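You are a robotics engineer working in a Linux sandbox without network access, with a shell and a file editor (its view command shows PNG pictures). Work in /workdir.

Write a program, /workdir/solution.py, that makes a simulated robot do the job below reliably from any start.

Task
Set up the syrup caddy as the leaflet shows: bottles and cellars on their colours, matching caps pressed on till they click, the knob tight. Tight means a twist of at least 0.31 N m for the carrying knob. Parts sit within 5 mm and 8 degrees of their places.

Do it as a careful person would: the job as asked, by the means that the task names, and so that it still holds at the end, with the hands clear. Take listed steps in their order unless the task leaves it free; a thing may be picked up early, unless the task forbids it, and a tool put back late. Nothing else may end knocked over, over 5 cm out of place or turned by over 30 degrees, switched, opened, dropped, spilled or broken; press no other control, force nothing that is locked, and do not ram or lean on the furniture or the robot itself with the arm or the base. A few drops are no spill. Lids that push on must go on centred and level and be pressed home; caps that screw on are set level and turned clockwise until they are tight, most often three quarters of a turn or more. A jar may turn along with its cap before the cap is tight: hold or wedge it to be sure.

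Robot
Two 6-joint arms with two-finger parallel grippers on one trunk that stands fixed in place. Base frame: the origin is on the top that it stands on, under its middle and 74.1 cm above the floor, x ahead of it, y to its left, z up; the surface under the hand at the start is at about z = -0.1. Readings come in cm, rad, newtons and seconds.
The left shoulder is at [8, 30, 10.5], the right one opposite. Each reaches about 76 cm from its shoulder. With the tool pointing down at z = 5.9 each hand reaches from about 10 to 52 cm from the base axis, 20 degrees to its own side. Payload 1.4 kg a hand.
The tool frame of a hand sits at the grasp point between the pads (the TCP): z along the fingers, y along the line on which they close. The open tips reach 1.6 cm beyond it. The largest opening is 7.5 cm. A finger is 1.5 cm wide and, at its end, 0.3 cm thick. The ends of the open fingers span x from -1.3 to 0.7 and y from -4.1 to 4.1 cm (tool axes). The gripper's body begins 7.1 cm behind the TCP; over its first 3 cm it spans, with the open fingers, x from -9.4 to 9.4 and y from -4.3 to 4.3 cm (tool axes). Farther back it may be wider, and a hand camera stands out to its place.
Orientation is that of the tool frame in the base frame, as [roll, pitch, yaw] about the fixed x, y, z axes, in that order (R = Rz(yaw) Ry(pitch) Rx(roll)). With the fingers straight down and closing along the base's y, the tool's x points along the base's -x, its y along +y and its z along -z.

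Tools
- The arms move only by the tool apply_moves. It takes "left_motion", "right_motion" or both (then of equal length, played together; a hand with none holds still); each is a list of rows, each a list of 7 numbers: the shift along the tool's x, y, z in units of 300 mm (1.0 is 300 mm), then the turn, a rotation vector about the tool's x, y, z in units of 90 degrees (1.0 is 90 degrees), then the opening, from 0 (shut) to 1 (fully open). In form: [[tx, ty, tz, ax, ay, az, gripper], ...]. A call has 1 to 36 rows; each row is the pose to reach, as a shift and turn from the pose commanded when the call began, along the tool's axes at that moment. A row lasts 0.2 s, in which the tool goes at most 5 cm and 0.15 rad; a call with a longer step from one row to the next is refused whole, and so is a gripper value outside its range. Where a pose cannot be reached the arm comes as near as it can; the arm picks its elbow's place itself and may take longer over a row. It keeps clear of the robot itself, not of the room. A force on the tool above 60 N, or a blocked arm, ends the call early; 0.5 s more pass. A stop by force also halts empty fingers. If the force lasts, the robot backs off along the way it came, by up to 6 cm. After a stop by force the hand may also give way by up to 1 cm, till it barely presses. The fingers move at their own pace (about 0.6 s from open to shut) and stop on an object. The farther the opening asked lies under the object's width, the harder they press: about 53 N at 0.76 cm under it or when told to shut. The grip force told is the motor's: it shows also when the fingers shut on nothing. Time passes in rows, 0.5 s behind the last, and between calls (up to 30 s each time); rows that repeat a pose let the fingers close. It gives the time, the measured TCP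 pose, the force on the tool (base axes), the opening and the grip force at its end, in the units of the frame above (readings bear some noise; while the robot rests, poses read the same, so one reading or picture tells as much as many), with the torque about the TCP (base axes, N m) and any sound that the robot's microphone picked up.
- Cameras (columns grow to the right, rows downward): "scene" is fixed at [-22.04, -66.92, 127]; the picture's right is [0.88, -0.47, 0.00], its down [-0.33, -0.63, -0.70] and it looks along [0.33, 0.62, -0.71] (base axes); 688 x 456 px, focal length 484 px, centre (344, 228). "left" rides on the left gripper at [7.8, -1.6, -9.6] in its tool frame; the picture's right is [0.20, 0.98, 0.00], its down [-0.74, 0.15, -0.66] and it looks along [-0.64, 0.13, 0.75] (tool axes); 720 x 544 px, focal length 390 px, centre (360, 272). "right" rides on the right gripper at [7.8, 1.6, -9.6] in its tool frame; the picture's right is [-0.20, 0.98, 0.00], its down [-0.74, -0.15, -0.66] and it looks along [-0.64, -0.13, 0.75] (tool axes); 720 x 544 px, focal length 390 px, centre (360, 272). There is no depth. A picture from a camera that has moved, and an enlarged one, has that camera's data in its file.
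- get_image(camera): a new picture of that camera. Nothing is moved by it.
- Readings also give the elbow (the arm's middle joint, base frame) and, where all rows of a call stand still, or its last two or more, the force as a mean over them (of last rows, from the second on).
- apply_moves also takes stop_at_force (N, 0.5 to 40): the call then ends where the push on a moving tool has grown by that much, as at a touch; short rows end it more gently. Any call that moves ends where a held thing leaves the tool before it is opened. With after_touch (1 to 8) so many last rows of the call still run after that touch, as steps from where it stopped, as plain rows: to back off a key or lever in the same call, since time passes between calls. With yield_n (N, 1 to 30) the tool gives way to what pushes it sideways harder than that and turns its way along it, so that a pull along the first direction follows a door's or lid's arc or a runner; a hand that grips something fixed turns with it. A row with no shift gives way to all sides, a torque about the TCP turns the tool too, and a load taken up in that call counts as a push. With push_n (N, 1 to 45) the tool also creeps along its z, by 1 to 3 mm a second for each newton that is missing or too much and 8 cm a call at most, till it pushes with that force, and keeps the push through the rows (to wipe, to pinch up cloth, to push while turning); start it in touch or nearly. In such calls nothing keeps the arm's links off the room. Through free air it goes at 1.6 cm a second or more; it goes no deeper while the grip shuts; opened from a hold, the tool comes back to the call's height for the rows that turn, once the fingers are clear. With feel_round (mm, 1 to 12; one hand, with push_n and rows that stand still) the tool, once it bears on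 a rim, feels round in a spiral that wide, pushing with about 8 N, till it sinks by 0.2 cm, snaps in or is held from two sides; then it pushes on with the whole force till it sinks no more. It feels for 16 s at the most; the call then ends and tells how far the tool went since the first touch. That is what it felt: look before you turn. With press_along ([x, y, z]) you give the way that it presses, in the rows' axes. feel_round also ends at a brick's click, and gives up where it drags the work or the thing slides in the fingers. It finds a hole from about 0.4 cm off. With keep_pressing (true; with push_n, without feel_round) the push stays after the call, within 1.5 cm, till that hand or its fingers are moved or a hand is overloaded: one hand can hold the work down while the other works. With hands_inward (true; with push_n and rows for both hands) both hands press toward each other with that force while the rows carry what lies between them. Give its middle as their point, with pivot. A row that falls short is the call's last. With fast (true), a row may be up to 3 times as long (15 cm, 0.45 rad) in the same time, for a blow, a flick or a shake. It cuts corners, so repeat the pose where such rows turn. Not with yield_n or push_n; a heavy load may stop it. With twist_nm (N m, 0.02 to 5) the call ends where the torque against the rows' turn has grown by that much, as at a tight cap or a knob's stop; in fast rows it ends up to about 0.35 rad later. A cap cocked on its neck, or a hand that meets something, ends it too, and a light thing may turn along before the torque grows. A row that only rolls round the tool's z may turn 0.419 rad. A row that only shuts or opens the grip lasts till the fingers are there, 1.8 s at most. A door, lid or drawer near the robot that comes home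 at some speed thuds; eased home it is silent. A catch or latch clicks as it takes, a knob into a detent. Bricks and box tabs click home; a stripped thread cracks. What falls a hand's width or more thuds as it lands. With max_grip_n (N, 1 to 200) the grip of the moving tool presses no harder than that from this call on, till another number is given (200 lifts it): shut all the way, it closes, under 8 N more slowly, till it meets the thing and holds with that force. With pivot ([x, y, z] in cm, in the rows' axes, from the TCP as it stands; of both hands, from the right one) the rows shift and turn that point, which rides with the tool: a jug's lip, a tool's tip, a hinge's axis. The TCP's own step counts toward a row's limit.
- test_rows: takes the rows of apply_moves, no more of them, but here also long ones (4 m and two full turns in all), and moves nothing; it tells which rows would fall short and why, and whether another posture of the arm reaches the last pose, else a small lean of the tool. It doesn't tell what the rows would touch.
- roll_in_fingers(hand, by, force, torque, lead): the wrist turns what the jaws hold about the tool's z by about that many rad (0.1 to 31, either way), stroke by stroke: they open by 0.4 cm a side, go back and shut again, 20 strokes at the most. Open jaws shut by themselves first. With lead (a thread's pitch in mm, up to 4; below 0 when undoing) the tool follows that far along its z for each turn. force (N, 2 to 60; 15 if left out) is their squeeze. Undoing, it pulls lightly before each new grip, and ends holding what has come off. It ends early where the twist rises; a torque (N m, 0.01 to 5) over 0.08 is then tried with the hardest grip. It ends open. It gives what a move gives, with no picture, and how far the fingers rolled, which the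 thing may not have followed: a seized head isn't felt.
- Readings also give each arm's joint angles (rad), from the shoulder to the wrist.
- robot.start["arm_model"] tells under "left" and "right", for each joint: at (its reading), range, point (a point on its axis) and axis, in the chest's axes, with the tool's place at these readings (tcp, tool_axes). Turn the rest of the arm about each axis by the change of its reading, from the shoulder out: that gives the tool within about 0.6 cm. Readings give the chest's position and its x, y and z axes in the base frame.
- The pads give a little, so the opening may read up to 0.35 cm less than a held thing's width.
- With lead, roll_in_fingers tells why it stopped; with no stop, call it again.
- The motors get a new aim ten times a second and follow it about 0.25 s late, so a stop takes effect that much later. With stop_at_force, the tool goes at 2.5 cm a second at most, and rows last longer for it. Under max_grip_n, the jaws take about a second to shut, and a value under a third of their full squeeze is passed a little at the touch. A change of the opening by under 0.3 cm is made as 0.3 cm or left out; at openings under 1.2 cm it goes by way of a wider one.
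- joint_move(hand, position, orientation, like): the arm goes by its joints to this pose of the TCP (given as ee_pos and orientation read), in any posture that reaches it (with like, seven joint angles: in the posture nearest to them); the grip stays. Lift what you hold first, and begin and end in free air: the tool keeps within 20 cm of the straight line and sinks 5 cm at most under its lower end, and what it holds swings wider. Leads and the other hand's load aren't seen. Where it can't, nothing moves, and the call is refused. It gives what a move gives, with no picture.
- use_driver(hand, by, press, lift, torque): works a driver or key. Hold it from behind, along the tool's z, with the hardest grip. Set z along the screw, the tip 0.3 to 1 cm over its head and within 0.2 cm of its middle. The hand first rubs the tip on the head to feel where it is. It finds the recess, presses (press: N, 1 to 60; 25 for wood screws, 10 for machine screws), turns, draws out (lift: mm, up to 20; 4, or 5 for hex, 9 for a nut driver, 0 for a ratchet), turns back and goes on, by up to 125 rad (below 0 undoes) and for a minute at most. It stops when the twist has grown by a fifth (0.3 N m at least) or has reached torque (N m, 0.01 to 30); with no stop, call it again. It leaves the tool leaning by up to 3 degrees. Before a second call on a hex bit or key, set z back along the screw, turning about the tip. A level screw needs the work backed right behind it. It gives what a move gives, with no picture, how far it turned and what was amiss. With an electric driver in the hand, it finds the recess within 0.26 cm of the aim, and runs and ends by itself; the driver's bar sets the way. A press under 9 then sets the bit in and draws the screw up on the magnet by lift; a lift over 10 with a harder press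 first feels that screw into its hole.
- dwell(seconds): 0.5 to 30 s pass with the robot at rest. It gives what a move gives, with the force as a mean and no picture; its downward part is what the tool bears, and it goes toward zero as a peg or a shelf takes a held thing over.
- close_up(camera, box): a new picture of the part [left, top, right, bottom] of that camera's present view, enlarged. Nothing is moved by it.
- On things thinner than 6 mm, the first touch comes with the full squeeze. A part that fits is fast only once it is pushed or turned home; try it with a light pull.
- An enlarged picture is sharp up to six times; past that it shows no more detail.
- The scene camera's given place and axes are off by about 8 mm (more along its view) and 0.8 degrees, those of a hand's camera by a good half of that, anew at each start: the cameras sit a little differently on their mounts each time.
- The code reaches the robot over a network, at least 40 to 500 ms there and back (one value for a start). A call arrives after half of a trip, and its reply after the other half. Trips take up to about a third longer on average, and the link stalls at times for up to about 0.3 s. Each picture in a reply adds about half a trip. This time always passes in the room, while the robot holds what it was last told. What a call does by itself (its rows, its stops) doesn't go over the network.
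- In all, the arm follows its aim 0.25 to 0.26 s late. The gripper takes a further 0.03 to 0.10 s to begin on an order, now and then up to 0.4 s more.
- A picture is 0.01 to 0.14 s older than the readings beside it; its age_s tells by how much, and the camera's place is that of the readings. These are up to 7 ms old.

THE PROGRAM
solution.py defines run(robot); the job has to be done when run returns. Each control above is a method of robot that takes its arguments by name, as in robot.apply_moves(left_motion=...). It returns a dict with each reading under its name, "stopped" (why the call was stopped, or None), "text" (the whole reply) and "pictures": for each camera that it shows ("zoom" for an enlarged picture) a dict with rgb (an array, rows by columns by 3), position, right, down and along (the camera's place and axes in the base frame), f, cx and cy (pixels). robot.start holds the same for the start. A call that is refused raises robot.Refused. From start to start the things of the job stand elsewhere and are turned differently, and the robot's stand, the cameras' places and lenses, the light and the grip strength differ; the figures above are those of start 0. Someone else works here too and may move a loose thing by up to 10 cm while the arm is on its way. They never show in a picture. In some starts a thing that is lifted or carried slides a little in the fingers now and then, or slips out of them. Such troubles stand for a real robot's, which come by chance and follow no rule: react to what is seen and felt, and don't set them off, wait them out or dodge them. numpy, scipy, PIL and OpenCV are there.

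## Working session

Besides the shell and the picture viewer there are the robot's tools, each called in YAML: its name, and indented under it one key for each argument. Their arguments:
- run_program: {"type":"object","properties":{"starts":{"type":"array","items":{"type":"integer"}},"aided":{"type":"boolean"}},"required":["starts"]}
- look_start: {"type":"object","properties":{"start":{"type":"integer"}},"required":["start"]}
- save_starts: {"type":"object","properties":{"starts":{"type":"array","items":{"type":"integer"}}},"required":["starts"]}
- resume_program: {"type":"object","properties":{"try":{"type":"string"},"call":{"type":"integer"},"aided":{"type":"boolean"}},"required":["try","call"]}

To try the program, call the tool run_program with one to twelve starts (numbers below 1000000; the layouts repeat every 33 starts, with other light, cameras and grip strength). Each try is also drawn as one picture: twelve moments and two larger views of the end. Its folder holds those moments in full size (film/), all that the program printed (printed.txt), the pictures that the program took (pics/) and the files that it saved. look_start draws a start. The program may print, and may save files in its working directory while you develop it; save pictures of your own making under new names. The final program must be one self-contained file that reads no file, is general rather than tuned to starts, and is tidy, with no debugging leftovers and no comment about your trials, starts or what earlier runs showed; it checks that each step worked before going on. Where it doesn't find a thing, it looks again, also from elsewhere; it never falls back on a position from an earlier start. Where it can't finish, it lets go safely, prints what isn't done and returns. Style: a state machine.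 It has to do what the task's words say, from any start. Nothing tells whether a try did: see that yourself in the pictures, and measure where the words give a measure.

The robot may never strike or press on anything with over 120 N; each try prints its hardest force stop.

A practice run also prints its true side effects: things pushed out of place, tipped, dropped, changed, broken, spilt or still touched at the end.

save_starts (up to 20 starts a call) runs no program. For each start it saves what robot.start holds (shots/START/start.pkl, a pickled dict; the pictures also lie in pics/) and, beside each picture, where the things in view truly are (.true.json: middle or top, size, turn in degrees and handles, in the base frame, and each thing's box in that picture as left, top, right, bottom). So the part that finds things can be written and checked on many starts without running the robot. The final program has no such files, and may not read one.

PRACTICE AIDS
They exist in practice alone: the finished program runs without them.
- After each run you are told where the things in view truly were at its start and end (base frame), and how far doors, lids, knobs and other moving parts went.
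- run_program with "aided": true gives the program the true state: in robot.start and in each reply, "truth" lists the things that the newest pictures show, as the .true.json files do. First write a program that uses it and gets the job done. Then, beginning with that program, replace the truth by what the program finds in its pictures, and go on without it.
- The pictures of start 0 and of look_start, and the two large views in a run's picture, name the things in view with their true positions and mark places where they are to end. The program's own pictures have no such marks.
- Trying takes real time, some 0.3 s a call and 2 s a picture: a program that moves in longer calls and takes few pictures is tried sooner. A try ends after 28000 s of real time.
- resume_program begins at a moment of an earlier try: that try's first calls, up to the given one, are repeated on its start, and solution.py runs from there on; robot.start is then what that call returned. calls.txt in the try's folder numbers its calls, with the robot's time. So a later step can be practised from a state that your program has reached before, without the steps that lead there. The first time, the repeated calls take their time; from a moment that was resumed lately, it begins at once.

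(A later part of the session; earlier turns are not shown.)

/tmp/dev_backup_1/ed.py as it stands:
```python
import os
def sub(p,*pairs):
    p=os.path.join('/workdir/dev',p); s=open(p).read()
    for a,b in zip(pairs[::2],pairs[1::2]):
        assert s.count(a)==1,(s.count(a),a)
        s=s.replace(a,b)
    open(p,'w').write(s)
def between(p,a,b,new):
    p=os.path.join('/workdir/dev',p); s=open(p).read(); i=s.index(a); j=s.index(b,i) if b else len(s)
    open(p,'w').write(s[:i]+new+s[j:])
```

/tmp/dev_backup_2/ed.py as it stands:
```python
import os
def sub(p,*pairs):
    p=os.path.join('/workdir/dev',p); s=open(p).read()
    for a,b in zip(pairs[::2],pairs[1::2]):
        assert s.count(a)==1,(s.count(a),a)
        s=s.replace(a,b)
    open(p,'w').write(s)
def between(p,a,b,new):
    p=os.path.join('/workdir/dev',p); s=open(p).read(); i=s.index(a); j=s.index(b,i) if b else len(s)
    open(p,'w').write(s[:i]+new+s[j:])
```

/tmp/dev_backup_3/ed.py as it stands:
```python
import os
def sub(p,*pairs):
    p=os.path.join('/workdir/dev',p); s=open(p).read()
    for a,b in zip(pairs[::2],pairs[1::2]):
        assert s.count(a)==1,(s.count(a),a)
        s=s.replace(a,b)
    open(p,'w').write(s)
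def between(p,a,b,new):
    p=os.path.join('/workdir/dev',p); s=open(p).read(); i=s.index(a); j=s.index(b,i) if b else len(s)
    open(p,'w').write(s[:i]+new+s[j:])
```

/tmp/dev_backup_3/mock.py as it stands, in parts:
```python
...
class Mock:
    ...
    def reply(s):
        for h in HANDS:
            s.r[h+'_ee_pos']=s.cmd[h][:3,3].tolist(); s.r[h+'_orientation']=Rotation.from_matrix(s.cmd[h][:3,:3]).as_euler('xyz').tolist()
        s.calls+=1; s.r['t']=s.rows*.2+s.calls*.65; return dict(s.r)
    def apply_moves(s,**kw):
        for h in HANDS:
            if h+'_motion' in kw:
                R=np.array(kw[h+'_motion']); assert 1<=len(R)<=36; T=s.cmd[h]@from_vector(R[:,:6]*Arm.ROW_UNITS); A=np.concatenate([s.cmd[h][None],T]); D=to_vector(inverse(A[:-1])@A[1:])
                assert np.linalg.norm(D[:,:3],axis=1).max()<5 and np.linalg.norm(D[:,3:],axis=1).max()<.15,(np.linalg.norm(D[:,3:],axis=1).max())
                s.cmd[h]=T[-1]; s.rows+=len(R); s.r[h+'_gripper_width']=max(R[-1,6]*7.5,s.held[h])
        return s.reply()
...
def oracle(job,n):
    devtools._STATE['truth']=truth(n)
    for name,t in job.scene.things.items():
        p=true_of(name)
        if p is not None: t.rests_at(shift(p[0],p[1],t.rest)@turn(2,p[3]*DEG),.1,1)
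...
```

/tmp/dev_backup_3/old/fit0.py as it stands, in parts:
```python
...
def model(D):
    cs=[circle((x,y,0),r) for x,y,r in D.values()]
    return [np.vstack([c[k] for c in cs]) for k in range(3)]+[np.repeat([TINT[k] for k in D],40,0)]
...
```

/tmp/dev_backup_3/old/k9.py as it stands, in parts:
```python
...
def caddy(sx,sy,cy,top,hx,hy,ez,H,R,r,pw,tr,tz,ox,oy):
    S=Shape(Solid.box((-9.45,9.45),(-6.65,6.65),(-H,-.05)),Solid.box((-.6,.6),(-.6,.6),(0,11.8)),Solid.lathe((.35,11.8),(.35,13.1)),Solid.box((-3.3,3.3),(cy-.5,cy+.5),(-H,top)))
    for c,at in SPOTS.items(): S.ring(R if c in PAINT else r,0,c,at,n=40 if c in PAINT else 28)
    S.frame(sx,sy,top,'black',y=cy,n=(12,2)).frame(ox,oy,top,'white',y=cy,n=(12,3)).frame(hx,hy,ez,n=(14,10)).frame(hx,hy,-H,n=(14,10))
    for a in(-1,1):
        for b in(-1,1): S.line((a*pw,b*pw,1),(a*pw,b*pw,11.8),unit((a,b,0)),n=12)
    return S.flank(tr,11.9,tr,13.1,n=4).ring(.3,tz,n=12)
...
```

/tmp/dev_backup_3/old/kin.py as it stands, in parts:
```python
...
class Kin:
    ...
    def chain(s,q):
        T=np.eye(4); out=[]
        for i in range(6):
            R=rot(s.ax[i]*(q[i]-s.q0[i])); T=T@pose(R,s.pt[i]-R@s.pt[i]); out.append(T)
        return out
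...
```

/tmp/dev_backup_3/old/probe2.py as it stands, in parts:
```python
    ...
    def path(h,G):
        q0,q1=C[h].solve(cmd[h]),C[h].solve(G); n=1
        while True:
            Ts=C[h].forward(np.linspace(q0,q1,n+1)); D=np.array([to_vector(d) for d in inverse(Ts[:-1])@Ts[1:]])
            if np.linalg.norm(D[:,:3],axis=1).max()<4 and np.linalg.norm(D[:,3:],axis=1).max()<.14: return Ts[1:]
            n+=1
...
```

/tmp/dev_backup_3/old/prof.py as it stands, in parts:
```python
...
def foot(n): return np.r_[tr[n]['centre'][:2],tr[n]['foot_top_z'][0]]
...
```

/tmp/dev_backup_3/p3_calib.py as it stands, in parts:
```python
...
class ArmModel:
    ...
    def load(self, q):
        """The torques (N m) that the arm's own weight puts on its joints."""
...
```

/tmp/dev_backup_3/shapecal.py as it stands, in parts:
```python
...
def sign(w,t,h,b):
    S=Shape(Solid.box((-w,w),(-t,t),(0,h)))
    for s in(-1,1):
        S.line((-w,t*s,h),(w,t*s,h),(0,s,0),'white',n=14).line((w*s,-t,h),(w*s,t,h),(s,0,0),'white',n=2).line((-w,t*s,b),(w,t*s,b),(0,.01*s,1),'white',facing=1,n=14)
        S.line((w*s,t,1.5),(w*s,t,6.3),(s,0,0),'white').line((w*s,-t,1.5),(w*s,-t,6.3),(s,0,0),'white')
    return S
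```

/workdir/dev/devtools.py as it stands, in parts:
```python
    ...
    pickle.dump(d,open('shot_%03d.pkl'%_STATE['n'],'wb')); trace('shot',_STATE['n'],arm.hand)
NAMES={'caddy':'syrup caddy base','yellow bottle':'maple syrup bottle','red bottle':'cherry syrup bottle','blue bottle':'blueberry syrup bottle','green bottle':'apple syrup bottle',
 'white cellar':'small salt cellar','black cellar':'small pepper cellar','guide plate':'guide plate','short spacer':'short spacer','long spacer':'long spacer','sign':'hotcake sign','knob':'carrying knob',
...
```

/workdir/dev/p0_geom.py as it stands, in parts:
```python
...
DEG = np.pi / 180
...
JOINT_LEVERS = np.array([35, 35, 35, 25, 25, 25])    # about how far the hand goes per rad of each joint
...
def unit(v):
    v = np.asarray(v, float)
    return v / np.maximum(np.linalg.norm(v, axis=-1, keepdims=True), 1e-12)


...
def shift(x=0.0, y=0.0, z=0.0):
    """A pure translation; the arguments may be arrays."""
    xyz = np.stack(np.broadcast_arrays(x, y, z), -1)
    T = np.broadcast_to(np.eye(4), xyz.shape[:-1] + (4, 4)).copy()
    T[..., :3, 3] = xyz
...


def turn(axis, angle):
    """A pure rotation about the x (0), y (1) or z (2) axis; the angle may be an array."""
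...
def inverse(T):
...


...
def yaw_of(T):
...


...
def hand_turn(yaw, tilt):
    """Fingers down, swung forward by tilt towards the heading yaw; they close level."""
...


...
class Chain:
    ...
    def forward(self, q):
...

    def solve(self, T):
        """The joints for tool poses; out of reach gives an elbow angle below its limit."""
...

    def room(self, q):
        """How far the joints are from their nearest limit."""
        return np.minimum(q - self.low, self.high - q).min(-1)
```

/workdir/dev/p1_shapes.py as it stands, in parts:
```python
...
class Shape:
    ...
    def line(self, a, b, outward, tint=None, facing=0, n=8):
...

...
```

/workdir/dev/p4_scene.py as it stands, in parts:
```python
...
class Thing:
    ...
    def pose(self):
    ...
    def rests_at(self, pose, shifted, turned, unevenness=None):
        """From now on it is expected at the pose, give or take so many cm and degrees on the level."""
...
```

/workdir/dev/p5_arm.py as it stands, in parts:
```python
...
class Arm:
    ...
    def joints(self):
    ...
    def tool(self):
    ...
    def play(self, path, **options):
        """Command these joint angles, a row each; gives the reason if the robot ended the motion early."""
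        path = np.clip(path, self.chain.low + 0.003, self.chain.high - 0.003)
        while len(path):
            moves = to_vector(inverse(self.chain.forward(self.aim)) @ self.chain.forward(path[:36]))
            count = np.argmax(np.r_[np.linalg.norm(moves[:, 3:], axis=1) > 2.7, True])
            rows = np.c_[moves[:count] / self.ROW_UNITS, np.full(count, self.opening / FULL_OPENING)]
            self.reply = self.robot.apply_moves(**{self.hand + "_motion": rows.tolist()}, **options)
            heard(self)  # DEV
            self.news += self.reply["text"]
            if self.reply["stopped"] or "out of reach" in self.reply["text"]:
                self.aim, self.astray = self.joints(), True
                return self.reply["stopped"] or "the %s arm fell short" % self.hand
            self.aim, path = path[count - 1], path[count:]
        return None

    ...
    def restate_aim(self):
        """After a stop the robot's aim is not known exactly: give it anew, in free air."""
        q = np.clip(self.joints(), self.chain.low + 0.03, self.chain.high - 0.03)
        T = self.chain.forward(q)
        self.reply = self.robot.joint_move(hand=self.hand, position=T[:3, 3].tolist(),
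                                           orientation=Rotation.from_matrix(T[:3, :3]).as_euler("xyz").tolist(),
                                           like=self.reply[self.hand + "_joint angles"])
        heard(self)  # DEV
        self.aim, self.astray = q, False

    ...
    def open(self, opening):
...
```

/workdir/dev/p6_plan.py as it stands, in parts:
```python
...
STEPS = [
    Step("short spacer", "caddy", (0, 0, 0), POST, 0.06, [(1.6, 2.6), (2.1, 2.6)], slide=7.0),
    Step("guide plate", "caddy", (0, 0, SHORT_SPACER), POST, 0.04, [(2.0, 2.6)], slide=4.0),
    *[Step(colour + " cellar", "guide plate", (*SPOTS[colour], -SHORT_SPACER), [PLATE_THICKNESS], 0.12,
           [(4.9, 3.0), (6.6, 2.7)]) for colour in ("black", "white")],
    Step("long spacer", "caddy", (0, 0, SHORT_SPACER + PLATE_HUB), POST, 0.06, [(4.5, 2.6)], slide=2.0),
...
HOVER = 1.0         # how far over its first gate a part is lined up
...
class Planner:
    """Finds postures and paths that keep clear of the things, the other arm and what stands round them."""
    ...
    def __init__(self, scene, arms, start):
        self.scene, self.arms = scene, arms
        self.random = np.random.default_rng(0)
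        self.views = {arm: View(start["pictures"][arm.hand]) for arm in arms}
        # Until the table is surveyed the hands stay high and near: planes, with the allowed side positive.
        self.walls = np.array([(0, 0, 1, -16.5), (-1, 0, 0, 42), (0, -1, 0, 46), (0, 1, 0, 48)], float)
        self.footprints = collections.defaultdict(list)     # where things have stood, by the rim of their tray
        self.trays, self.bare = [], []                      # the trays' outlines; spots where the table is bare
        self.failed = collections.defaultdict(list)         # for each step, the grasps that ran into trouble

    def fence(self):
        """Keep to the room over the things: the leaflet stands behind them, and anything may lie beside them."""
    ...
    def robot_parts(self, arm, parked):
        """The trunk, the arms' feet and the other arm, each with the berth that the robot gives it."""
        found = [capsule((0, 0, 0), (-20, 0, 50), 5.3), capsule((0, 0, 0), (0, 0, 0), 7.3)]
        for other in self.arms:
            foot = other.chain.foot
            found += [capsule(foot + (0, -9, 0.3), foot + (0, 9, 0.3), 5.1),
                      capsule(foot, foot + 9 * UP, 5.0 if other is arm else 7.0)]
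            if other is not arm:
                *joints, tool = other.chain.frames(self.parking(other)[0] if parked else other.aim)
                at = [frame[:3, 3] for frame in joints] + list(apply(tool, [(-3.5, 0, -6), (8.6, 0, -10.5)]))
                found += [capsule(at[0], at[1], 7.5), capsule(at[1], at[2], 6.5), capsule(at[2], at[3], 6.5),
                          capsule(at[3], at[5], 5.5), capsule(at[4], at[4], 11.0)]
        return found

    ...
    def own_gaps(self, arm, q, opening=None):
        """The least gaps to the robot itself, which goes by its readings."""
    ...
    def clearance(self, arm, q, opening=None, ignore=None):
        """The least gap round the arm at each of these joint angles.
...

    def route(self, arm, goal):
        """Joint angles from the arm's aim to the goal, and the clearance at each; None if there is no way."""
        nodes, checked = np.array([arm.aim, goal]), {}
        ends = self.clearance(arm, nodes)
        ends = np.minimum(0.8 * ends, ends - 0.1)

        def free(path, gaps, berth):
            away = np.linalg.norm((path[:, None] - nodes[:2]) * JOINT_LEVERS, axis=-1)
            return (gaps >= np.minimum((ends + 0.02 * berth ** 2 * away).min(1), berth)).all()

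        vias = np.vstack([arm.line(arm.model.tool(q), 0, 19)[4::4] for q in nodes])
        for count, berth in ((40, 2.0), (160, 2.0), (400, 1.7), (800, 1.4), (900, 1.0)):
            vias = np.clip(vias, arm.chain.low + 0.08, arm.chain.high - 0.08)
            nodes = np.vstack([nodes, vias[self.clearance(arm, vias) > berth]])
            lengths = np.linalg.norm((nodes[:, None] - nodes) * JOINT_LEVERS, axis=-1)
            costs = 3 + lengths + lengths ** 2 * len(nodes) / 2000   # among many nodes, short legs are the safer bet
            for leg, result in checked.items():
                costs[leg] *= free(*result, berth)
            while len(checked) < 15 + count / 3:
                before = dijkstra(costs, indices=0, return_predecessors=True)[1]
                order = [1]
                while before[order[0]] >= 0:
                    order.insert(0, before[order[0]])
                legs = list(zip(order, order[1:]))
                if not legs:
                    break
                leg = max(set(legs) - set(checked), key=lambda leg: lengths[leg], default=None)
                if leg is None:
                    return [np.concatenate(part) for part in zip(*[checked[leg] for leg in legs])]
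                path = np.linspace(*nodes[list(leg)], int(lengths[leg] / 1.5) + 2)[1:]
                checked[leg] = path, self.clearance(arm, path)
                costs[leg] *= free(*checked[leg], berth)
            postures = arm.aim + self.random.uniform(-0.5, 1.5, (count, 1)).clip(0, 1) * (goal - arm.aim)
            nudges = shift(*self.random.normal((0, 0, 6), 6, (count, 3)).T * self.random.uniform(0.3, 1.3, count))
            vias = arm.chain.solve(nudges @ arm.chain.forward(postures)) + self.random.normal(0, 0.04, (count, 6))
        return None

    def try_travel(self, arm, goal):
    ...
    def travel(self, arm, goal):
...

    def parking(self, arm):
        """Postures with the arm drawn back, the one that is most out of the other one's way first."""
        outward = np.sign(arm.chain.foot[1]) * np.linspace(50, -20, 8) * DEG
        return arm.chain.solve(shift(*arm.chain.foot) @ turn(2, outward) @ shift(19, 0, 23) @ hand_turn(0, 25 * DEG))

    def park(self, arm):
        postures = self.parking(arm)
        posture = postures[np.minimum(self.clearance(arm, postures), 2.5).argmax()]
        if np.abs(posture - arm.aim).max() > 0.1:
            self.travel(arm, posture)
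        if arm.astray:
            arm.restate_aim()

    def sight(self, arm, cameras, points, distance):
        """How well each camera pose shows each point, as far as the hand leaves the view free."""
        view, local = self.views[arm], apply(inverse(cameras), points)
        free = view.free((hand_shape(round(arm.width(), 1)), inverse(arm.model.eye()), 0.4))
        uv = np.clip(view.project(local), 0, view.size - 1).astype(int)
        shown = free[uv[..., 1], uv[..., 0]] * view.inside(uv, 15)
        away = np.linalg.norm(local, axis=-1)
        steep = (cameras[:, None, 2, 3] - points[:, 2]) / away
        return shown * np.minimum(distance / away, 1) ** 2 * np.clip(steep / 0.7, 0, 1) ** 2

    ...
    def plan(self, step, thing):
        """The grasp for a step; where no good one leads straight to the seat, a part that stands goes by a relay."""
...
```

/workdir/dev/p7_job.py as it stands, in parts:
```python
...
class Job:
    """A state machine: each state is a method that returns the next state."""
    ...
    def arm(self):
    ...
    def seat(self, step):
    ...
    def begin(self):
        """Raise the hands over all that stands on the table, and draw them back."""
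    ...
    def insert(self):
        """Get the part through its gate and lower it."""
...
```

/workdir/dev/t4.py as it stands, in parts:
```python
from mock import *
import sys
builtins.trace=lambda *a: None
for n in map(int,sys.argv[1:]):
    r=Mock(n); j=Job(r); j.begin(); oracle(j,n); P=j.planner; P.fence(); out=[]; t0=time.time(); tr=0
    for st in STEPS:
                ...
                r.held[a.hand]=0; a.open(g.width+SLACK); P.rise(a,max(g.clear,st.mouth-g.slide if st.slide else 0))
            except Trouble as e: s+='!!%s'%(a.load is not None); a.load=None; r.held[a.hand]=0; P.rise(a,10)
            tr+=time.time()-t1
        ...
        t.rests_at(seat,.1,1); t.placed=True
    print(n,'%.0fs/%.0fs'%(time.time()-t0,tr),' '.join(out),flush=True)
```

```bash
cd /tmp/o; export OMP_NUM_THREADS=1 OPENBLAS_NUM_THREADS=1; sed "s/except Trouble as e: s+=/except Trouble as e: print(a.aim,a.tool()[:3,3],P.clearance(a,np.array([a.aim,L[0]])),P.own_gaps(a,np.array([a.aim,L[0]])),L[0],T[:3,3],[b.aim for b in j.arms]); print([P.route(a,L[0]) is not None for _ in range(6)]); s+=/; s/^from mock/import sys; sys.path.insert(0,'\/workdir\/dev')\nfrom mock/" /workdir/dev/t4.py > w.py; python w.py 18
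```

```text
[ 0.66  0.87  0.49  1.28 -0.02 -0.02] [47.44  2.32 15.59] [4.  0.8] [4.   2.88] [-0.09 -0.8   2.23  1.44 -0.41 -0.94] [ 16.7  -27.67  10.89] [array([ 0.17, -0.44,  1.74,  1.4 , -0.  , -0.  ]), array([ 0.66,  0.87,  0.49,  1.28, -0.02, -0.02])]
[True, False, True, False, False, False]
18 49s/24s rebo:R'28/1.2!!True reca:R'12/1.6
```

```bash
cd /tmp/o; export OMP_NUM_THREADS=1 OPENBLAS_NUM_THREADS=1; cat > w2.py <<'EOF'
import sys; sys.path.insert(0,'/workdir/dev')
from mock import *
builtins.trace=lambda *a: None
n=18; r=Mock(n); j=Job(r); j.begin(); oracle(j,n); P=j.planner; P.fence()
for st in STEPS:
    t=j.scene.things[st.name]; seat=j.scene.things[st.mate].pose@st.seat
    if st.name=='red bottle': break
    t.rests_at(seat,.1,1); t.placed=True
g=P.plan(st,t); a=g.arm; a.aim=np.array([ 0.66,0.87,0.49,1.28,-0.02,-0.02]); j.arms[0].aim=np.array([ 0.17, -0.44,  1.74,  1.4 , -0.  , -0.  ])
a.opening=1.9; r.r[a.hand+'_gripper_width']=2.9; a.reply=r.reply(); a.load,a.load_pose,t.mark,t.held=t,inverse(g.taking),None,True
goal=a.line(seat@g.setting,st.mouth+HOVER,0)[0]
print(j.scene.caddy.pose[:3,3],yaw_of(j.scene.caddy.pose)/DEG,seat[:3,3])
V=a.line(a.model.tool(goal),0,19); print(np.c_[V,P.clearance(a,V),P.own_gaps(a,V)][::2])
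V=np.clip(V,a.chain.low+.08,a.chain.high-.08); print(np.c_[V,P.clearance(a,V),P.own_gaps(a,V)][::2])
t0=time.time(); print([P.route(a,goal) is not None for _ in range(10)],time.time()-t0)
print([ (a.hand,P.clearance(a,P.parking(a))) for a in j.arms], P.walls)
EOF
python w2.py
```

```text
[ 22.26 -22.89   1.2 ] -113.0 [ 17.07 -27.2    1.2 ]
[[-0.09 -0.8   2.23  1.44 -0.41 -0.94  0.8   2.88]
 [-0.09 -0.77  2.14  1.5  -0.41 -0.94  1.61  3.08]
 [-0.09 -0.74  2.05  1.55 -0.41 -0.94  1.9   3.05]
 [-0.09 -0.7   1.95  1.61 -0.41 -0.94  2.45  2.82]
 [-0.09 -0.66  1.86  1.67 -0.41 -0.94  2.45  3.06]
 [-0.09 -0.62  1.75  1.73 -0.41 -0.94  2.65  3.75]
 [-0.09 -0.57  1.64  1.79 -0.41 -0.94  2.65  4.  ]
 [-0.09 -0.52  1.53  1.86 -0.41 -0.94  3.3   4.  ]
 [-0.09 -0.46  1.4   1.93 -0.41 -0.94  4.    4.  ]
 [-0.09 -0.4   1.26  2.   -0.41 -0.94  4.    4.  ]
 [-0.09 -0.32  1.1   2.09 -0.41 -0.94  4.    4.  ]]
[[-0.09 -0.8   2.23  1.44 -0.41 -0.94  0.8   2.88]
 [-0.09 -0.77  2.14  1.46 -0.41 -0.94  0.32  4.  ]
 [-0.09 -0.74  2.05  1.46 -0.41 -0.94 -0.46  4.  ]
 [-0.09 -0.7   1.95  1.46 -0.41 -0.94  0.74  4.  ]
 [-0.09 -0.66  1.86  1.46 -0.41 -0.94  1.04  4.  ]
 [-0.09 -0.62  1.75  1.46 -0.41 -0.94  2.17  4.  ]
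 [-0.09 -0.57  1.64  1.46 -0.41 -0.94  4.    4.  ]
 [-0.09 -0.52  1.53  1.46 -0.41 -0.94  4.    4.  ]
 [-0.09 -0.46  1.4   1.46 -0.41 -0.94  4.    4.  ]
 [-0.09 -0.4   1.26  1.46 -0.41 -0.94  4.    4.  ]
 [-0.09 -0.32  1.1   1.46 -0.41 -0.94  4.    4.  ]]
[False, False, True, False, False, False, False, False, True, False] 31.531321048736572
[('left', array([-7.52, -5.18, -2.19,  1.35,  4.  ,  4.  ,  4.  ,  4.  ])), ('right', array([ 4.  ,  4.  ,  4.  ,  3.13,  2.99,  2.98,  0.61, -0.99]))] [[-0.93  0.18  0.34 48.35]
 [-0.92  0.23  0.34 49.9 ]
 [-0.9  -0.28  0.34 48.46]
 [ 0.   -1.    0.   46.  ]
 [ 0.    1.    0.   77.15]]
```

```bash
cd /workdir/dev; cat > /tmp/e5.py <<'EOF'
import sys; sys.path.insert(0,'/workdir/dev')
from ed import *
between('p6_plan.py','    def parking(','    def sight(','''    def park(self, arm):
        """Draw the arm back and swing it out of the other one's way."""
        outward = np.sign(arm.chain.foot[1]) * np.linspace(50, -20, 8) * DEG
        poses = shift(*arm.chain.foot) @ turn(2, outward) @ shift(19, 0, 23) @ hand_turn(0, 25 * DEG)
        postures = arm.chain.solve(poses)
        self.parked[arm] = postures[np.minimum(self.clearance(arm, postures), 2.5).argmax()]
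        if np.abs(self.parked[arm] - arm.aim).max() > 0.1:
            self.travel(arm, self.parked[arm])
        if arm.astray:
            arm.restate_aim()

''')
sub('p6_plan.py','self.parking(other)[0] if parked','self.parked[other] if parked',
'''        self.failed = ''','''        self.parked = {}                                    # the posture in which each arm waits
        self.failed = ''',
'''    def route(self, arm, goal):''','''    def way_out(self, arm, q):
        """Postures that lead from q into the open, each a short step to where there is most room."""
        path = [q]
        for _ in range(10):
            steps = path[-1] + 3.0 * unit(self.random.normal(size=(30, 6))) / JOINT_LEVERS
            steps = np.clip(steps, arm.chain.low + 0.08, arm.chain.high - 0.08)
            path.append(steps[(self.clearance(arm, steps) + 0.1 * arm.chain.forward(steps)[:, 2, 3]).argmax()])
        return path[1:]

    def route(self, arm, goal):''',
'''self.random.normal(0, 0.04, (count, 6))
''','''self.random.normal(0, 0.04, (count, 6))
            vias = np.vstack([vias, self.way_out(arm, arm.aim), self.way_out(arm, goal)])
''')
EOF
python /tmp/e5.py; cd /tmp/o; export OMP_NUM_THREADS=1 OPENBLAS_NUM_THREADS=1; sed -i '$d' w2.py; python w2.py | tail -1
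```

```text
[True, True, True, False, False, True, True, False, True, True] 22.07940411567688
```

```bash
cd /workdir/dev; cat > /tmp/e6.py <<'EOF'
import sys; sys.path.insert(0,'/workdir/dev')
from ed import *
sub('p6_plan.py','''            return (gaps >= np.minimum((ends + 0.02 * berth ** 2 * away).min(1), berth)).all()
''','''            return gaps >= np.minimum((ends + 0.02 * berth ** 2 * away).min(1), berth)
''','vias[self.clearance(arm, vias) > berth]','vias[free(vias, self.clearance(arm, vias), berth)]',
'costs[leg] *= free(*result, berth)','costs[leg] *= free(*result, berth).all()',
'costs[leg] *= free(*checked[leg], berth)','costs[leg] *= free(*checked[leg], berth).all()')
EOF
python /tmp/e6.py; cd /tmp/o; export OMP_NUM_THREADS=1 OPENBLAS_NUM_THREADS=1; echo 'W=np.array(P.way_out(a,goal)); print(np.c_[W,P.clearance(a,W),a.chain.forward(W)[:,:3,3]])' >> w2.py; python w2.py | tail -11
```

```text
[True, True, False, False, False, False, False, False, False, False] 33.233497858047485
[[ -0.12  -0.75   2.18   1.46  -0.45  -0.97   1.34  17.4  -27.29  15.28]
 [ -0.04  -0.78   2.19   1.46  -0.42  -1.     1.29  17.11 -27.15  15.31]
 [ -0.07  -0.78   2.19   1.46  -0.44  -1.01   1.31  17.13 -27.15  15.29]
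 [ -0.06  -0.79   2.2    1.46  -0.4   -0.89   1.44  16.58 -27.32  15.12]
 [ -0.04  -0.78   2.19   1.46  -0.32  -0.82   1.25  16.48 -28.33  15.06]
 [ -0.08  -0.84   2.21   1.43  -0.36  -0.79   1.4   16.58 -27.94  15.19]
 [ -0.03  -0.8    2.17   1.46  -0.37  -0.82   1.89  16.54 -27.39  15.73]
 [ -0.11  -0.78   2.16   1.46  -0.39  -0.79   1.64  16.88 -27.73  15.95]
 [ -0.05  -0.78   2.16   1.46  -0.33  -0.75   1.74  16.65 -28.1   15.75]
 [ -0.11  -0.8    2.19   1.46  -0.4   -0.79   1.72  16.54 -27.62  15.46]]
```

```bash
cd /tmp/o; export OMP_NUM_THREADS=1 OPENBLAS_NUM_THREADS=1; head -n -5 w2.py > w3.py; cat >> w3.py <<'EOF'
def way(self,arm,q,wa,wz,n,size,cap):
    path=[q]
    for _ in range(12):
        steps = path[-1] + size * unit(self.random.normal(size=(n, 6))) / JOINT_LEVERS
        steps = np.clip(steps, arm.chain.low + 0.08, arm.chain.high - 0.08)
        at=arm.chain.forward(steps)[:,:3,3]-arm.chain.forward(q)[:3,3]
        path.append(steps[(np.minimum(self.clearance(arm, steps),cap) + wz * at[:,2]+wa*np.linalg.norm((steps-q)*JOINT_LEVERS,axis=1)).argmax()])
    return np.array(path[1:])
for par in ((.2,.2,40,3,2.2),(0,.5,40,3,2.2),(.3,0,40,3,2.2),(0,.5,60,3,1.7),(0,1,60,3,2.2)):
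    print(par)
    for k in range(3):
        W=way(P,a,goal,*par); print('  ',P.clearance(a,W),a.chain.forward(W[-1])[:3,3],W[-1])
    Planner.way_out=lambda s,arm,q: way(s,arm,q,*par)
    t0=time.time(); R=[P.route(a,goal) for _ in range(8)]; print([r and len(r[0]) for r in R],time.time()-t0)
EOF
python w3.py
```

```text
(0.2, 0.2, 40, 3, 2.2)
   [0.83 1.4  1.75 1.13 1.62 1.8  2.08 2.91 3.15 4.   4.   4.  ] [ 14.38 -31.51  31.78] [-0.35 -1.2   1.83  1.29 -0.23 -0.59]
   [1.11 1.45 1.7  1.45 1.38 1.53 1.64 1.06 0.91 2.85 4.   4.  ] [ 23.85 -30.85  29.58] [-0.15 -0.74  1.75  1.26 -0.24 -0.53]
   [0.86 1.16 0.57 1.74 2.94 3.01 4.   4.   4.   4.   4.   4.  ] [ 13.88 -28.05  42.51] [ 0.1  -1.1   1.56  1.22 -0.3  -1.1 ]
[None, 85, 92, None, 85, 85, 92, None] 21.132913827896118
(0, 0.5, 40, 3, 2.2)
   [1.21 0.98 1.55 0.96 2.36 2.89 4.   4.   4.   4.   4.   4.  ] [ 15.85 -26.32  42.55] [-0.06 -1.18  1.75  0.97 -0.46 -0.91]
   [1.77 1.5  1.35 1.46 1.71 1.51 2.36 4.   4.   4.   4.   4.  ] [ 14.28 -31.34  36.66] [-0.16 -1.22  1.77  1.2  -0.21 -0.93]
   [1.37 0.72 0.62 0.59 2.31 2.55 4.   4.   4.   4.   4.   4.  ] [ 18.29 -28.87  41.81] [-0.1  -1.    1.6   1.14 -0.35 -0.93]
[89, None, None, None, 91, 88, 80, None] 21.32226800918579
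(0.3, 0, 40, 3, 2.2)
   [ 1.15  0.68  0.86  0.47  0.6  -0.04  0.14  0.04 -0.02 -0.24 -0.43 -0.87] [ 19.31 -29.05  15.07] [-0.69 -0.78  2.29  1.42 -0.79 -0.95]
   [1.34 1.34 1.65 1.37 1.17 1.18 1.43 1.05 1.26 1.08 1.17 1.56] [ 17.17 -29.59  18.17] [-0.33 -0.77  2.08  1.45 -0.25 -0.02]
   [1.65 1.73 1.8  1.94 2.02 1.74 1.57 1.94 2.   2.16 2.24 2.25] [ 14.5  -27.18  21.44] [ 0.38 -1.03  2.02  1.46 -0.07 -0.4 ]
[None, None, None, None, None, None, None, None] 34.421672344207764
(0, 0.5, 60, 3, 1.7)
   [1.1  1.04 0.72 2.35 2.21 4.   4.   4.   4.   4.   4.   4.  ] [ 17.74 -28.65  48.86] [-0.2  -1.02  1.57  0.9  -0.43 -0.98]
   [1.05 0.86 0.87 1.74 3.74 4.   4.   4.   4.   4.   4.   4.  ] [ 17.92 -25.66  48.53] [-0.2  -1.02  1.58  0.88 -0.61 -0.94]
   [1.56 1.09 1.54 1.4  1.08 3.55 4.   4.   4.   4.   4.   4.  ] [ 15.44 -29.12  45.36] [-0.1  -1.12  1.63  1.   -0.32 -0.93]
[None, None, 92, None, 92, None, 89, 87] 24.60024404525757
(0, 1, 60, 3, 2.2)
   [1.57 0.69 0.32 0.15 0.35 2.09 4.   4.   4.   4.   4.   4.  ] [ 22.43 -26.57  45.29] [-0.1  -0.9   1.6   0.93 -0.5  -0.84]
   [1.71 1.19 0.4  0.97 2.31 3.39 4.   4.   4.   4.   4.   4.  ] [ 15.78 -24.04  46.41] [-0.21 -1.07  1.58  0.99 -0.69 -0.92]
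   [1.07 0.83 0.89 2.01 2.82 4.   4.   4.   4.   4.   4.   4.  ] [ 16.9 -28.9  49.5] [-0.18 -1.09  1.64  0.81 -0.4  -1.02]
[None, None, None, None, None, 93, None, 87] 29.28218650817871
```

```bash
cd /workdir/dev; cat > /tmp/e7.py <<'EOF'
import sys; sys.path.insert(0,'/workdir/dev')
from ed import *
sub('t4.py','''for n in map(int,sys.argv[1:]):
    r=Mock(n); j=Job(r); j.begin();''','''route=Planner.route
def timed(self,arm,goal):
    t0=time.time(); out=route(self,arm,goal)
    if time.time()-t0>.5: pickle.dump((self,arm,goal),open('/tmp/o/hard_%d_%d.pkl'%(N,r.calls),'wb'))
    return out
Planner.route=timed
for N in map(int,sys.argv[1:]):
    n=N%33; r=Mock(n); j=Job(r); j.begin(); rng=np.random.default_rng(N)
    for a in j.arms: a.model.errors[:6]=rng.normal(size=6)*a.model.DOUBT[:6]*(N>32)
   ''','print(n,','print(N,')
EOF
python /tmp/e7.py; cd /tmp/o; export OMP_NUM_THREADS=1 OPENBLAS_NUM_THREADS=1; python /workdir/dev/t4.py 18 $(seq 33 42) > a.txt & python /workdir/dev/t4.py $(seq 43 52) > b.txt; wait; cat a.txt b.txt; ls hard*
```

```text
18 36s/7s rebo:R'28/1.2!!True reca:R'12/1.6
33 26s/4s 
34 26s/2s 
35 26s/2s shsp:L12/1.4s6
36 29s/3s shsp:R'28/2.0s6
37 34s/3s shsp:R'12/1.6s6
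38 31s/2s whce:L'-4/1.5 reca:L'0/1.3
39 23s/4s losp:L48/1.5
40 39s/2s 
41 26s/3s si:L'36/1.7
42 30s/3s shsp:R'20/1.8s6 blca:L'0/1.3
43 33s/3s shsp:R'12/2.3s6
44 30s/3s 
45 31s/3s shsp:L'32/2.1s6
46 36s/4s shsp:R'16/1.6s6
47 51s/4s whce:L12/4.3RELAY whce:R'20/2.8 yebo:R'48/1.5 reca:R'28/1.5 yeca:L8/2.6RELAY
48 29s/3s si:R'36/1.9
49 24s/4s 
50 30s/3s 
51 32s/5s reca:R'8/1.6
52 29s/4s blbo:L20/1.7
hard_18_78.pkl
hard_33_60.pkl
hard_37_68.pkl
hard_44_86.pkl
hard_45_88.pkl
hard_46_78.pkl
hard_47_77.pkl
hard_49_137.pkl
hard_49_69.pkl
hard_50_89.pkl
hard_51_76.pkl
hard_52_29.pkl
hard_52_68.pkl
```

```bash
cd /workdir/dev; cat > /tmp/e8.py <<'EOF'
import sys; sys.path.insert(0,'/workdir/dev')
from ed import *
between('p6_plan.py','    def way_out(','    def route(','')
sub('p6_plan.py','''        vias = np.vstack([arm.line(arm.model.tool(q), 0, 19)[4::4] for q in nodes])
''','''        def climb(q, berth):
            for _ in range(10):
                steps = arm.chain.within(q + 3.0 * unit(self.random.normal(size=(40, 6))) / JOINT_LEVERS, 0.08)
                gaps = self.clearance(arm, steps)
                q = steps[np.where(free(steps, gaps - 0.2, berth), 9 + arm.chain.forward(steps)[:, 2, 3], gaps).argmax()]
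                yield q

        vias = np.vstack([arm.line(arm.model.tool(q), 0, 19)[4::4] for q in nodes])
''','''vias = np.clip(vias, arm.chain.low + 0.08, arm.chain.high - 0.08)''','''vias = arm.chain.within(vias, 0.08)''',
'''            costs = 3 + lengths + lengths ** 2 * len(nodes) / 2000   # among many nodes, short legs are the safer bet
''','''            costs = 3 + lengths + lengths ** 2 * len(nodes) / 2000   # among many nodes, short legs are the safer bet
''','vias, self.way_out(arm, arm.aim), self.way_out(arm, goal)]','vias, *climb(arm.aim, berth - 0.3), *climb(goal, berth - 0.3)]')
sub('p0_geom.py','''    def room(self, q):''','''    def within(self, q, margin):
        return np.clip(q, self.low + margin, self.high - margin)

    def room(self, q):''')
sub('p5_arm.py','np.clip(path, self.chain.low + 0.003, self.chain.high - 0.003)','self.chain.within(path, 0.003)',
'np.clip(self.joints(), self.chain.low + 0.03, self.chain.high - 0.03)','self.chain.within(self.joints(), 0.03)')
EOF
python /tmp/e8.py; cd /tmp/o; cat > w4.py <<'EOF'
import sys; sys.path.insert(0,'/workdir/dev')
from mock import *
for f in sorted(glob.glob('hard_*.pkl')):
    P,a,goal=pickle.load(open(f,'rb')); t0=time.time(); R=[P.route(a,goal) for _ in range(10 if '_18_' in f else 4)]
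    print(f,P.clearance(a,np.array([a.aim,goal])),[r and (len(r[0]),round(float(np.sort(r[1])[4]),1),int(a.chain.forward(r[0])[:,2,3].max())) for r in R],round((time.time()-t0)/len(R),1))
EOF
export OMP_NUM_THREADS=1 OPENBLAS_NUM_THREADS=1; python w4.py
```

```text
hard_18_78.pkl [4.  0.8] [(87, 1.2, 30), None, None, (89, 1.3, 33), None, (91, 1.4, 29), (77, 1.4, 28), (87, 1.1, 29), (83, 1.3, 25), (79, 1.4, 28)] 2.4
hard_33_60.pkl [2.86 0.8 ] [(46, 2.1, 24), (43, 1.2, 20), (45, 2.3, 29), (45, 1.4, 19)] 0.9
hard_37_68.pkl [3.49 0.8 ] [(44, 1.8, 20), (49, 2.1, 31), (51, 2.3, 23), (51, 1.7, 22)] 0.6
hard_44_86.pkl [3.76 0.8 ] [(46, 2.6, 25), (42, 2.5, 25), (47, 1.6, 27), (47, 1.8, 24)] 1.0
hard_45_88.pkl [4.  0.8] [(43, 2.6, 26), (38, 1.3, 23), (47, 1.8, 32), (48, 1.4, 25)] 0.8
hard_46_78.pkl [4.  0.8] [(39, 1.7, 25), (37, 1.2, 28), (39, 2.3, 29), (37, 1.7, 26)] 0.7
hard_47_77.pkl [3.32 1.  ] [(63, 2.5, 29), (57, 2.7, 26), (64, 2.0, 25), (61, 3.1, 27)] 0.7
hard_49_137.pkl [4.   0.51] [(81, 3.7, 27), (70, 1.9, 24), (74, 2.9, 25), (77, 2.2, 23)] 0.8
hard_49_69.pkl [2.88 0.8 ] [(50, 2.1, 20), (50, 1.8, 23), (47, 1.6, 22), (48, 1.9, 23)] 0.6
hard_50_89.pkl [4.  0.8] [(42, 1.8, 22), (42, 2.0, 27), (44, 1.8, 21), (42, 2.1, 21)] 0.4
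hard_51_76.pkl [3.74 0.8 ] [(86, 1.3, 30), (82, 1.3, 25), (82, 1.3, 27), (82, 1.2, 26)] 2.3
hard_52_29.pkl [1.39 0.8 ] [(40, 1.7, 16), (43, 2.0, 21), (40, 1.6, 26), (39, 2.0, 19)] 0.4
hard_52_68.pkl [3.49 0.8 ] [(39, 3.0, 17), (42, 1.5, 28), (41, 2.1, 30), (43, 2.2, 29)] 0.5
```

```bash
cd /workdir/dev; python build.py dev; df -h /workdir | tail -1; du -sh ../runs
```

```text
2198 lines
/dev/vda        252G  6.5G   75G   8% /
4.9G	../runs
```

run_program:
  starts: [0,7]
  aided: true

```text
start 0: the program ran to its end; ended at 1169 s after 623 calls; force stops 0; side effects: none; picture: runs/024_start0/film.png
truly, at the start (base frame, cm): syrup caddy base middle [25.6, 1.6, 7.2], turned 27.0 degrees; maple syrup bottle middle [45.4, 19.2, 5.1], turned -89.0 degrees; cherry syrup bottle middle [45.1, 33.2, 5.1], turned -89.0 degrees; blueberry syrup bottle middle [45.2, 26.2, 5.1], turned -89.0 degrees; apple syrup bottle middle [38.9, 29.5, 5.1], turned -89.0 degrees; small salt cellar middle [25.0, 35.2, 4.0], turned -60.0 degrees; small pepper cellar middle [38.5, 35.6, 4.0], turned -45.0 degrees; guide plate middle [43.3, -23.8, 2.8], turned -86.0 degrees; hotcake sign middle [26.4, -29.6, 4.1], turned -86.0 degrees; yellow pour cap middle [33.1, 32.9, 2.0], turned -89.0 degrees; red pour cap middle [33.4, 18.9, 2.0], turned -89.0 degrees; blue pour cap middle [25.3, 24.9, 2.0], turned 60.0 degrees; green pour cap middle [24.7, 18.2, 2.0], turned 149.0 degrees; carrying knob middle [32.5, -31.1, 2.3], turned -86.0 degrees; grey drying tray middle [36.2, 26.0, 0.5], turned -89.0 degrees; brown drying tray middle [36.5, -24.3, 0.7], turned -86.0 degrees
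truly, at the end (base frame, cm): syrup caddy base middle [25.3, 1.8, 7.2], turned 17.0 degrees; maple syrup bottle middle [21.0, -3.9, 5.9], turned 166.0 degrees; cherry syrup bottle middle [32.1, -0.2, 5.9], turned -71.0 degrees; blueberry syrup bottle middle [19.0, 2.2, 5.9], turned -176.0 degrees; apple syrup bottle middle [30.4, 5.5, 5.9], turned -19.0 degrees; small salt cellar middle [26.8, -2.7, 4.8], turned -111.0 degrees; small pepper cellar middle [24.4, 4.7, 4.8], turned -178.0 degrees; guide plate middle [25.6, 1.0, 5.3], turned 17.0 degrees; long spacer middle [25.6, 1.1, 10.0], turned -164.0 degrees; hotcake sign middle [23.3, 8.3, 4.9], turned -163.0 degrees; yellow pour cap middle [21.0, -3.9, 11.2], turned 162.0 degrees; red pour cap middle [32.1, -0.2, 11.2], turned -85.0 degrees; blue pour cap middle [19.0, 2.2, 11.2], turned 58.0 degrees; green pour cap middle [30.4, 5.5, 11.2], turned -73.0 degrees; carrying knob middle [25.6, 1.0, 15.0], turned -1.0 degrees; teal t-shirt middle [29.9, -48.3, 2.1], its own corners (two of the hem, then the upper outer ends) [[27.5, -43.4, 0.2], [30.5, -48.7, 0.1], [23.8, -51.8, 0.0], [41.3, -43.7, 0.1]], the middle of its top edge [33.6, -52.8, 0.1], 22% lying open
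The knob is tight: 0.46 N m.
The caddy is set up.

start 7: the program crashed; ended at 240 s after 97 calls; force stops 0; side effects: none; picture: runs/024_start7/film.png
truly, at the start (base frame, cm): syrup caddy base middle [20.7, -12.0, 6.6], turned -162.0 degrees; maple syrup bottle middle [38.8, 8.2, 4.6], turned -85.0 degrees; cherry syrup bottle middle [39.1, 23.9, 4.6], turned -129.0 degrees; blueberry syrup bottle middle [38.2, 15.2, 4.6], turned -85.0 degrees; apple syrup bottle middle [31.6, 18.1, 4.6], turned -85.0 degrees; small salt cellar middle [18.9, 17.5, 3.5], turned -85.0 degrees; small pepper cellar middle [19.6, 9.6, 3.5], turned -85.0 degrees; guide plate middle [40.2, -33.8, 2.3], turned -85.0 degrees; long spacer middle [29.7, -34.0, 2.8], turned -165.0 degrees; hotcake sign middle [23.4, -39.8, 3.5], turned -85.0 degrees; yellow pour cap middle [25.4, 19.4, 1.4], turned 1.0 degrees; red pour cap middle [26.8, 7.2, 1.4], turned -85.0 degrees; blue pour cap middle [26.2, 14.1, 1.4], turned -85.0 degrees; green pour cap middle [32.5, 10.7, 1.4], turned -85.0 degrees; carrying knob middle [29.5, -41.3, 1.7], turned -85.0 degrees; brown drying tray middle [33.4, -34.4, 0.2], turned -85.0 degrees
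truly, at the end (base frame, cm): syrup caddy base middle [20.7, -12.0, 6.6], turned -162.0 degrees; maple syrup bottle middle [38.8, 8.2, 4.6], turned -85.0 degrees; cherry syrup bottle middle [39.1, 23.9, 4.6], turned -129.0 degrees; blueberry syrup bottle middle [38.2, 15.2, 4.6], turned -85.0 degrees; apple syrup bottle middle [31.6, 18.1, 4.6], turned -85.0 degrees; small salt cellar middle [18.9, 17.5, 3.5], turned -85.0 degrees; small pepper cellar middle [19.6, 9.6, 3.5], turned -85.0 degrees; guide plate middle [40.2, -33.8, 2.3], turned -85.0 degrees; short spacer middle [20.5, -11.3, 1.9], turned -142.0 degrees; long spacer middle [29.7, -34.0, 2.8], turned -165.0 degrees; hotcake sign middle [23.4, -39.8, 3.5], turned -85.0 degrees; yellow pour cap middle [25.4, 19.4, 1.4], turned 1.0 degrees; red pour cap middle [26.8, 7.2, 1.4], turned -85.0 degrees; blue pour cap middle [26.2, 14.1, 1.4], turned -85.0 degrees; green pour cap middle [32.5, 10.7, 1.4], turned -85.0 degrees; carrying knob middle [29.5, -41.3, 1.7], turned -85.0 degrees
pick: stopped in row 7 (right hand): the held thing left the tool; the commanded pose is now the measured one
Traceback (most recent call last):
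  File "solution.py", line 2195, in run
    try: experiment(job,label)
         ~~~~~~~~~~^^^^^^^^^^^
  File "solution.py", line 2189, in experiment
    def experiment(job,label): job.work(getattr(job,label))
                               ~~~~~~~~^^^^^^^^^^^^^^^^^^^^
  File "solution.py", line 1664, in work
    state = state()
  File "solution.py", line 1776, in survey
    self.search()
    ~~~~~~~~~~~^^
  File "solution.py", line 1761, in search
    scene.search_table(scene.missing(), self.shots)
    ~~~~~~~~~~~~~~~~~~^^^^^^^^^^^^^^^^^^^^^^^^^^^^^
  File "solution.py", line 1136, in search_table
    thing.rests_at(pose, 0.4, 3, None if thing.last_seen is None else np.maximum(thing.unevenness, (0.3, 0.7)))
    ~~~~~~~~~~~~~~^^^^^^^^^^^^^^^^^^^^^^^^^^^^^^^^^^^^^^^^^^^^^^^^^^^^^^^^^^^^^^^^^^^^^^^^^^^^^^^^^^^^^^^^^^^^^
  File "solution.py", line 847, in rests_at
    height, lean = unevenness or self.unevenness
                   ^^^^^^^^^^^^^^^^^^^^^^^^^^^^^
ValueError: The truth value of an array with more than one element is ambiguous. Use a.any() or a.all()
```

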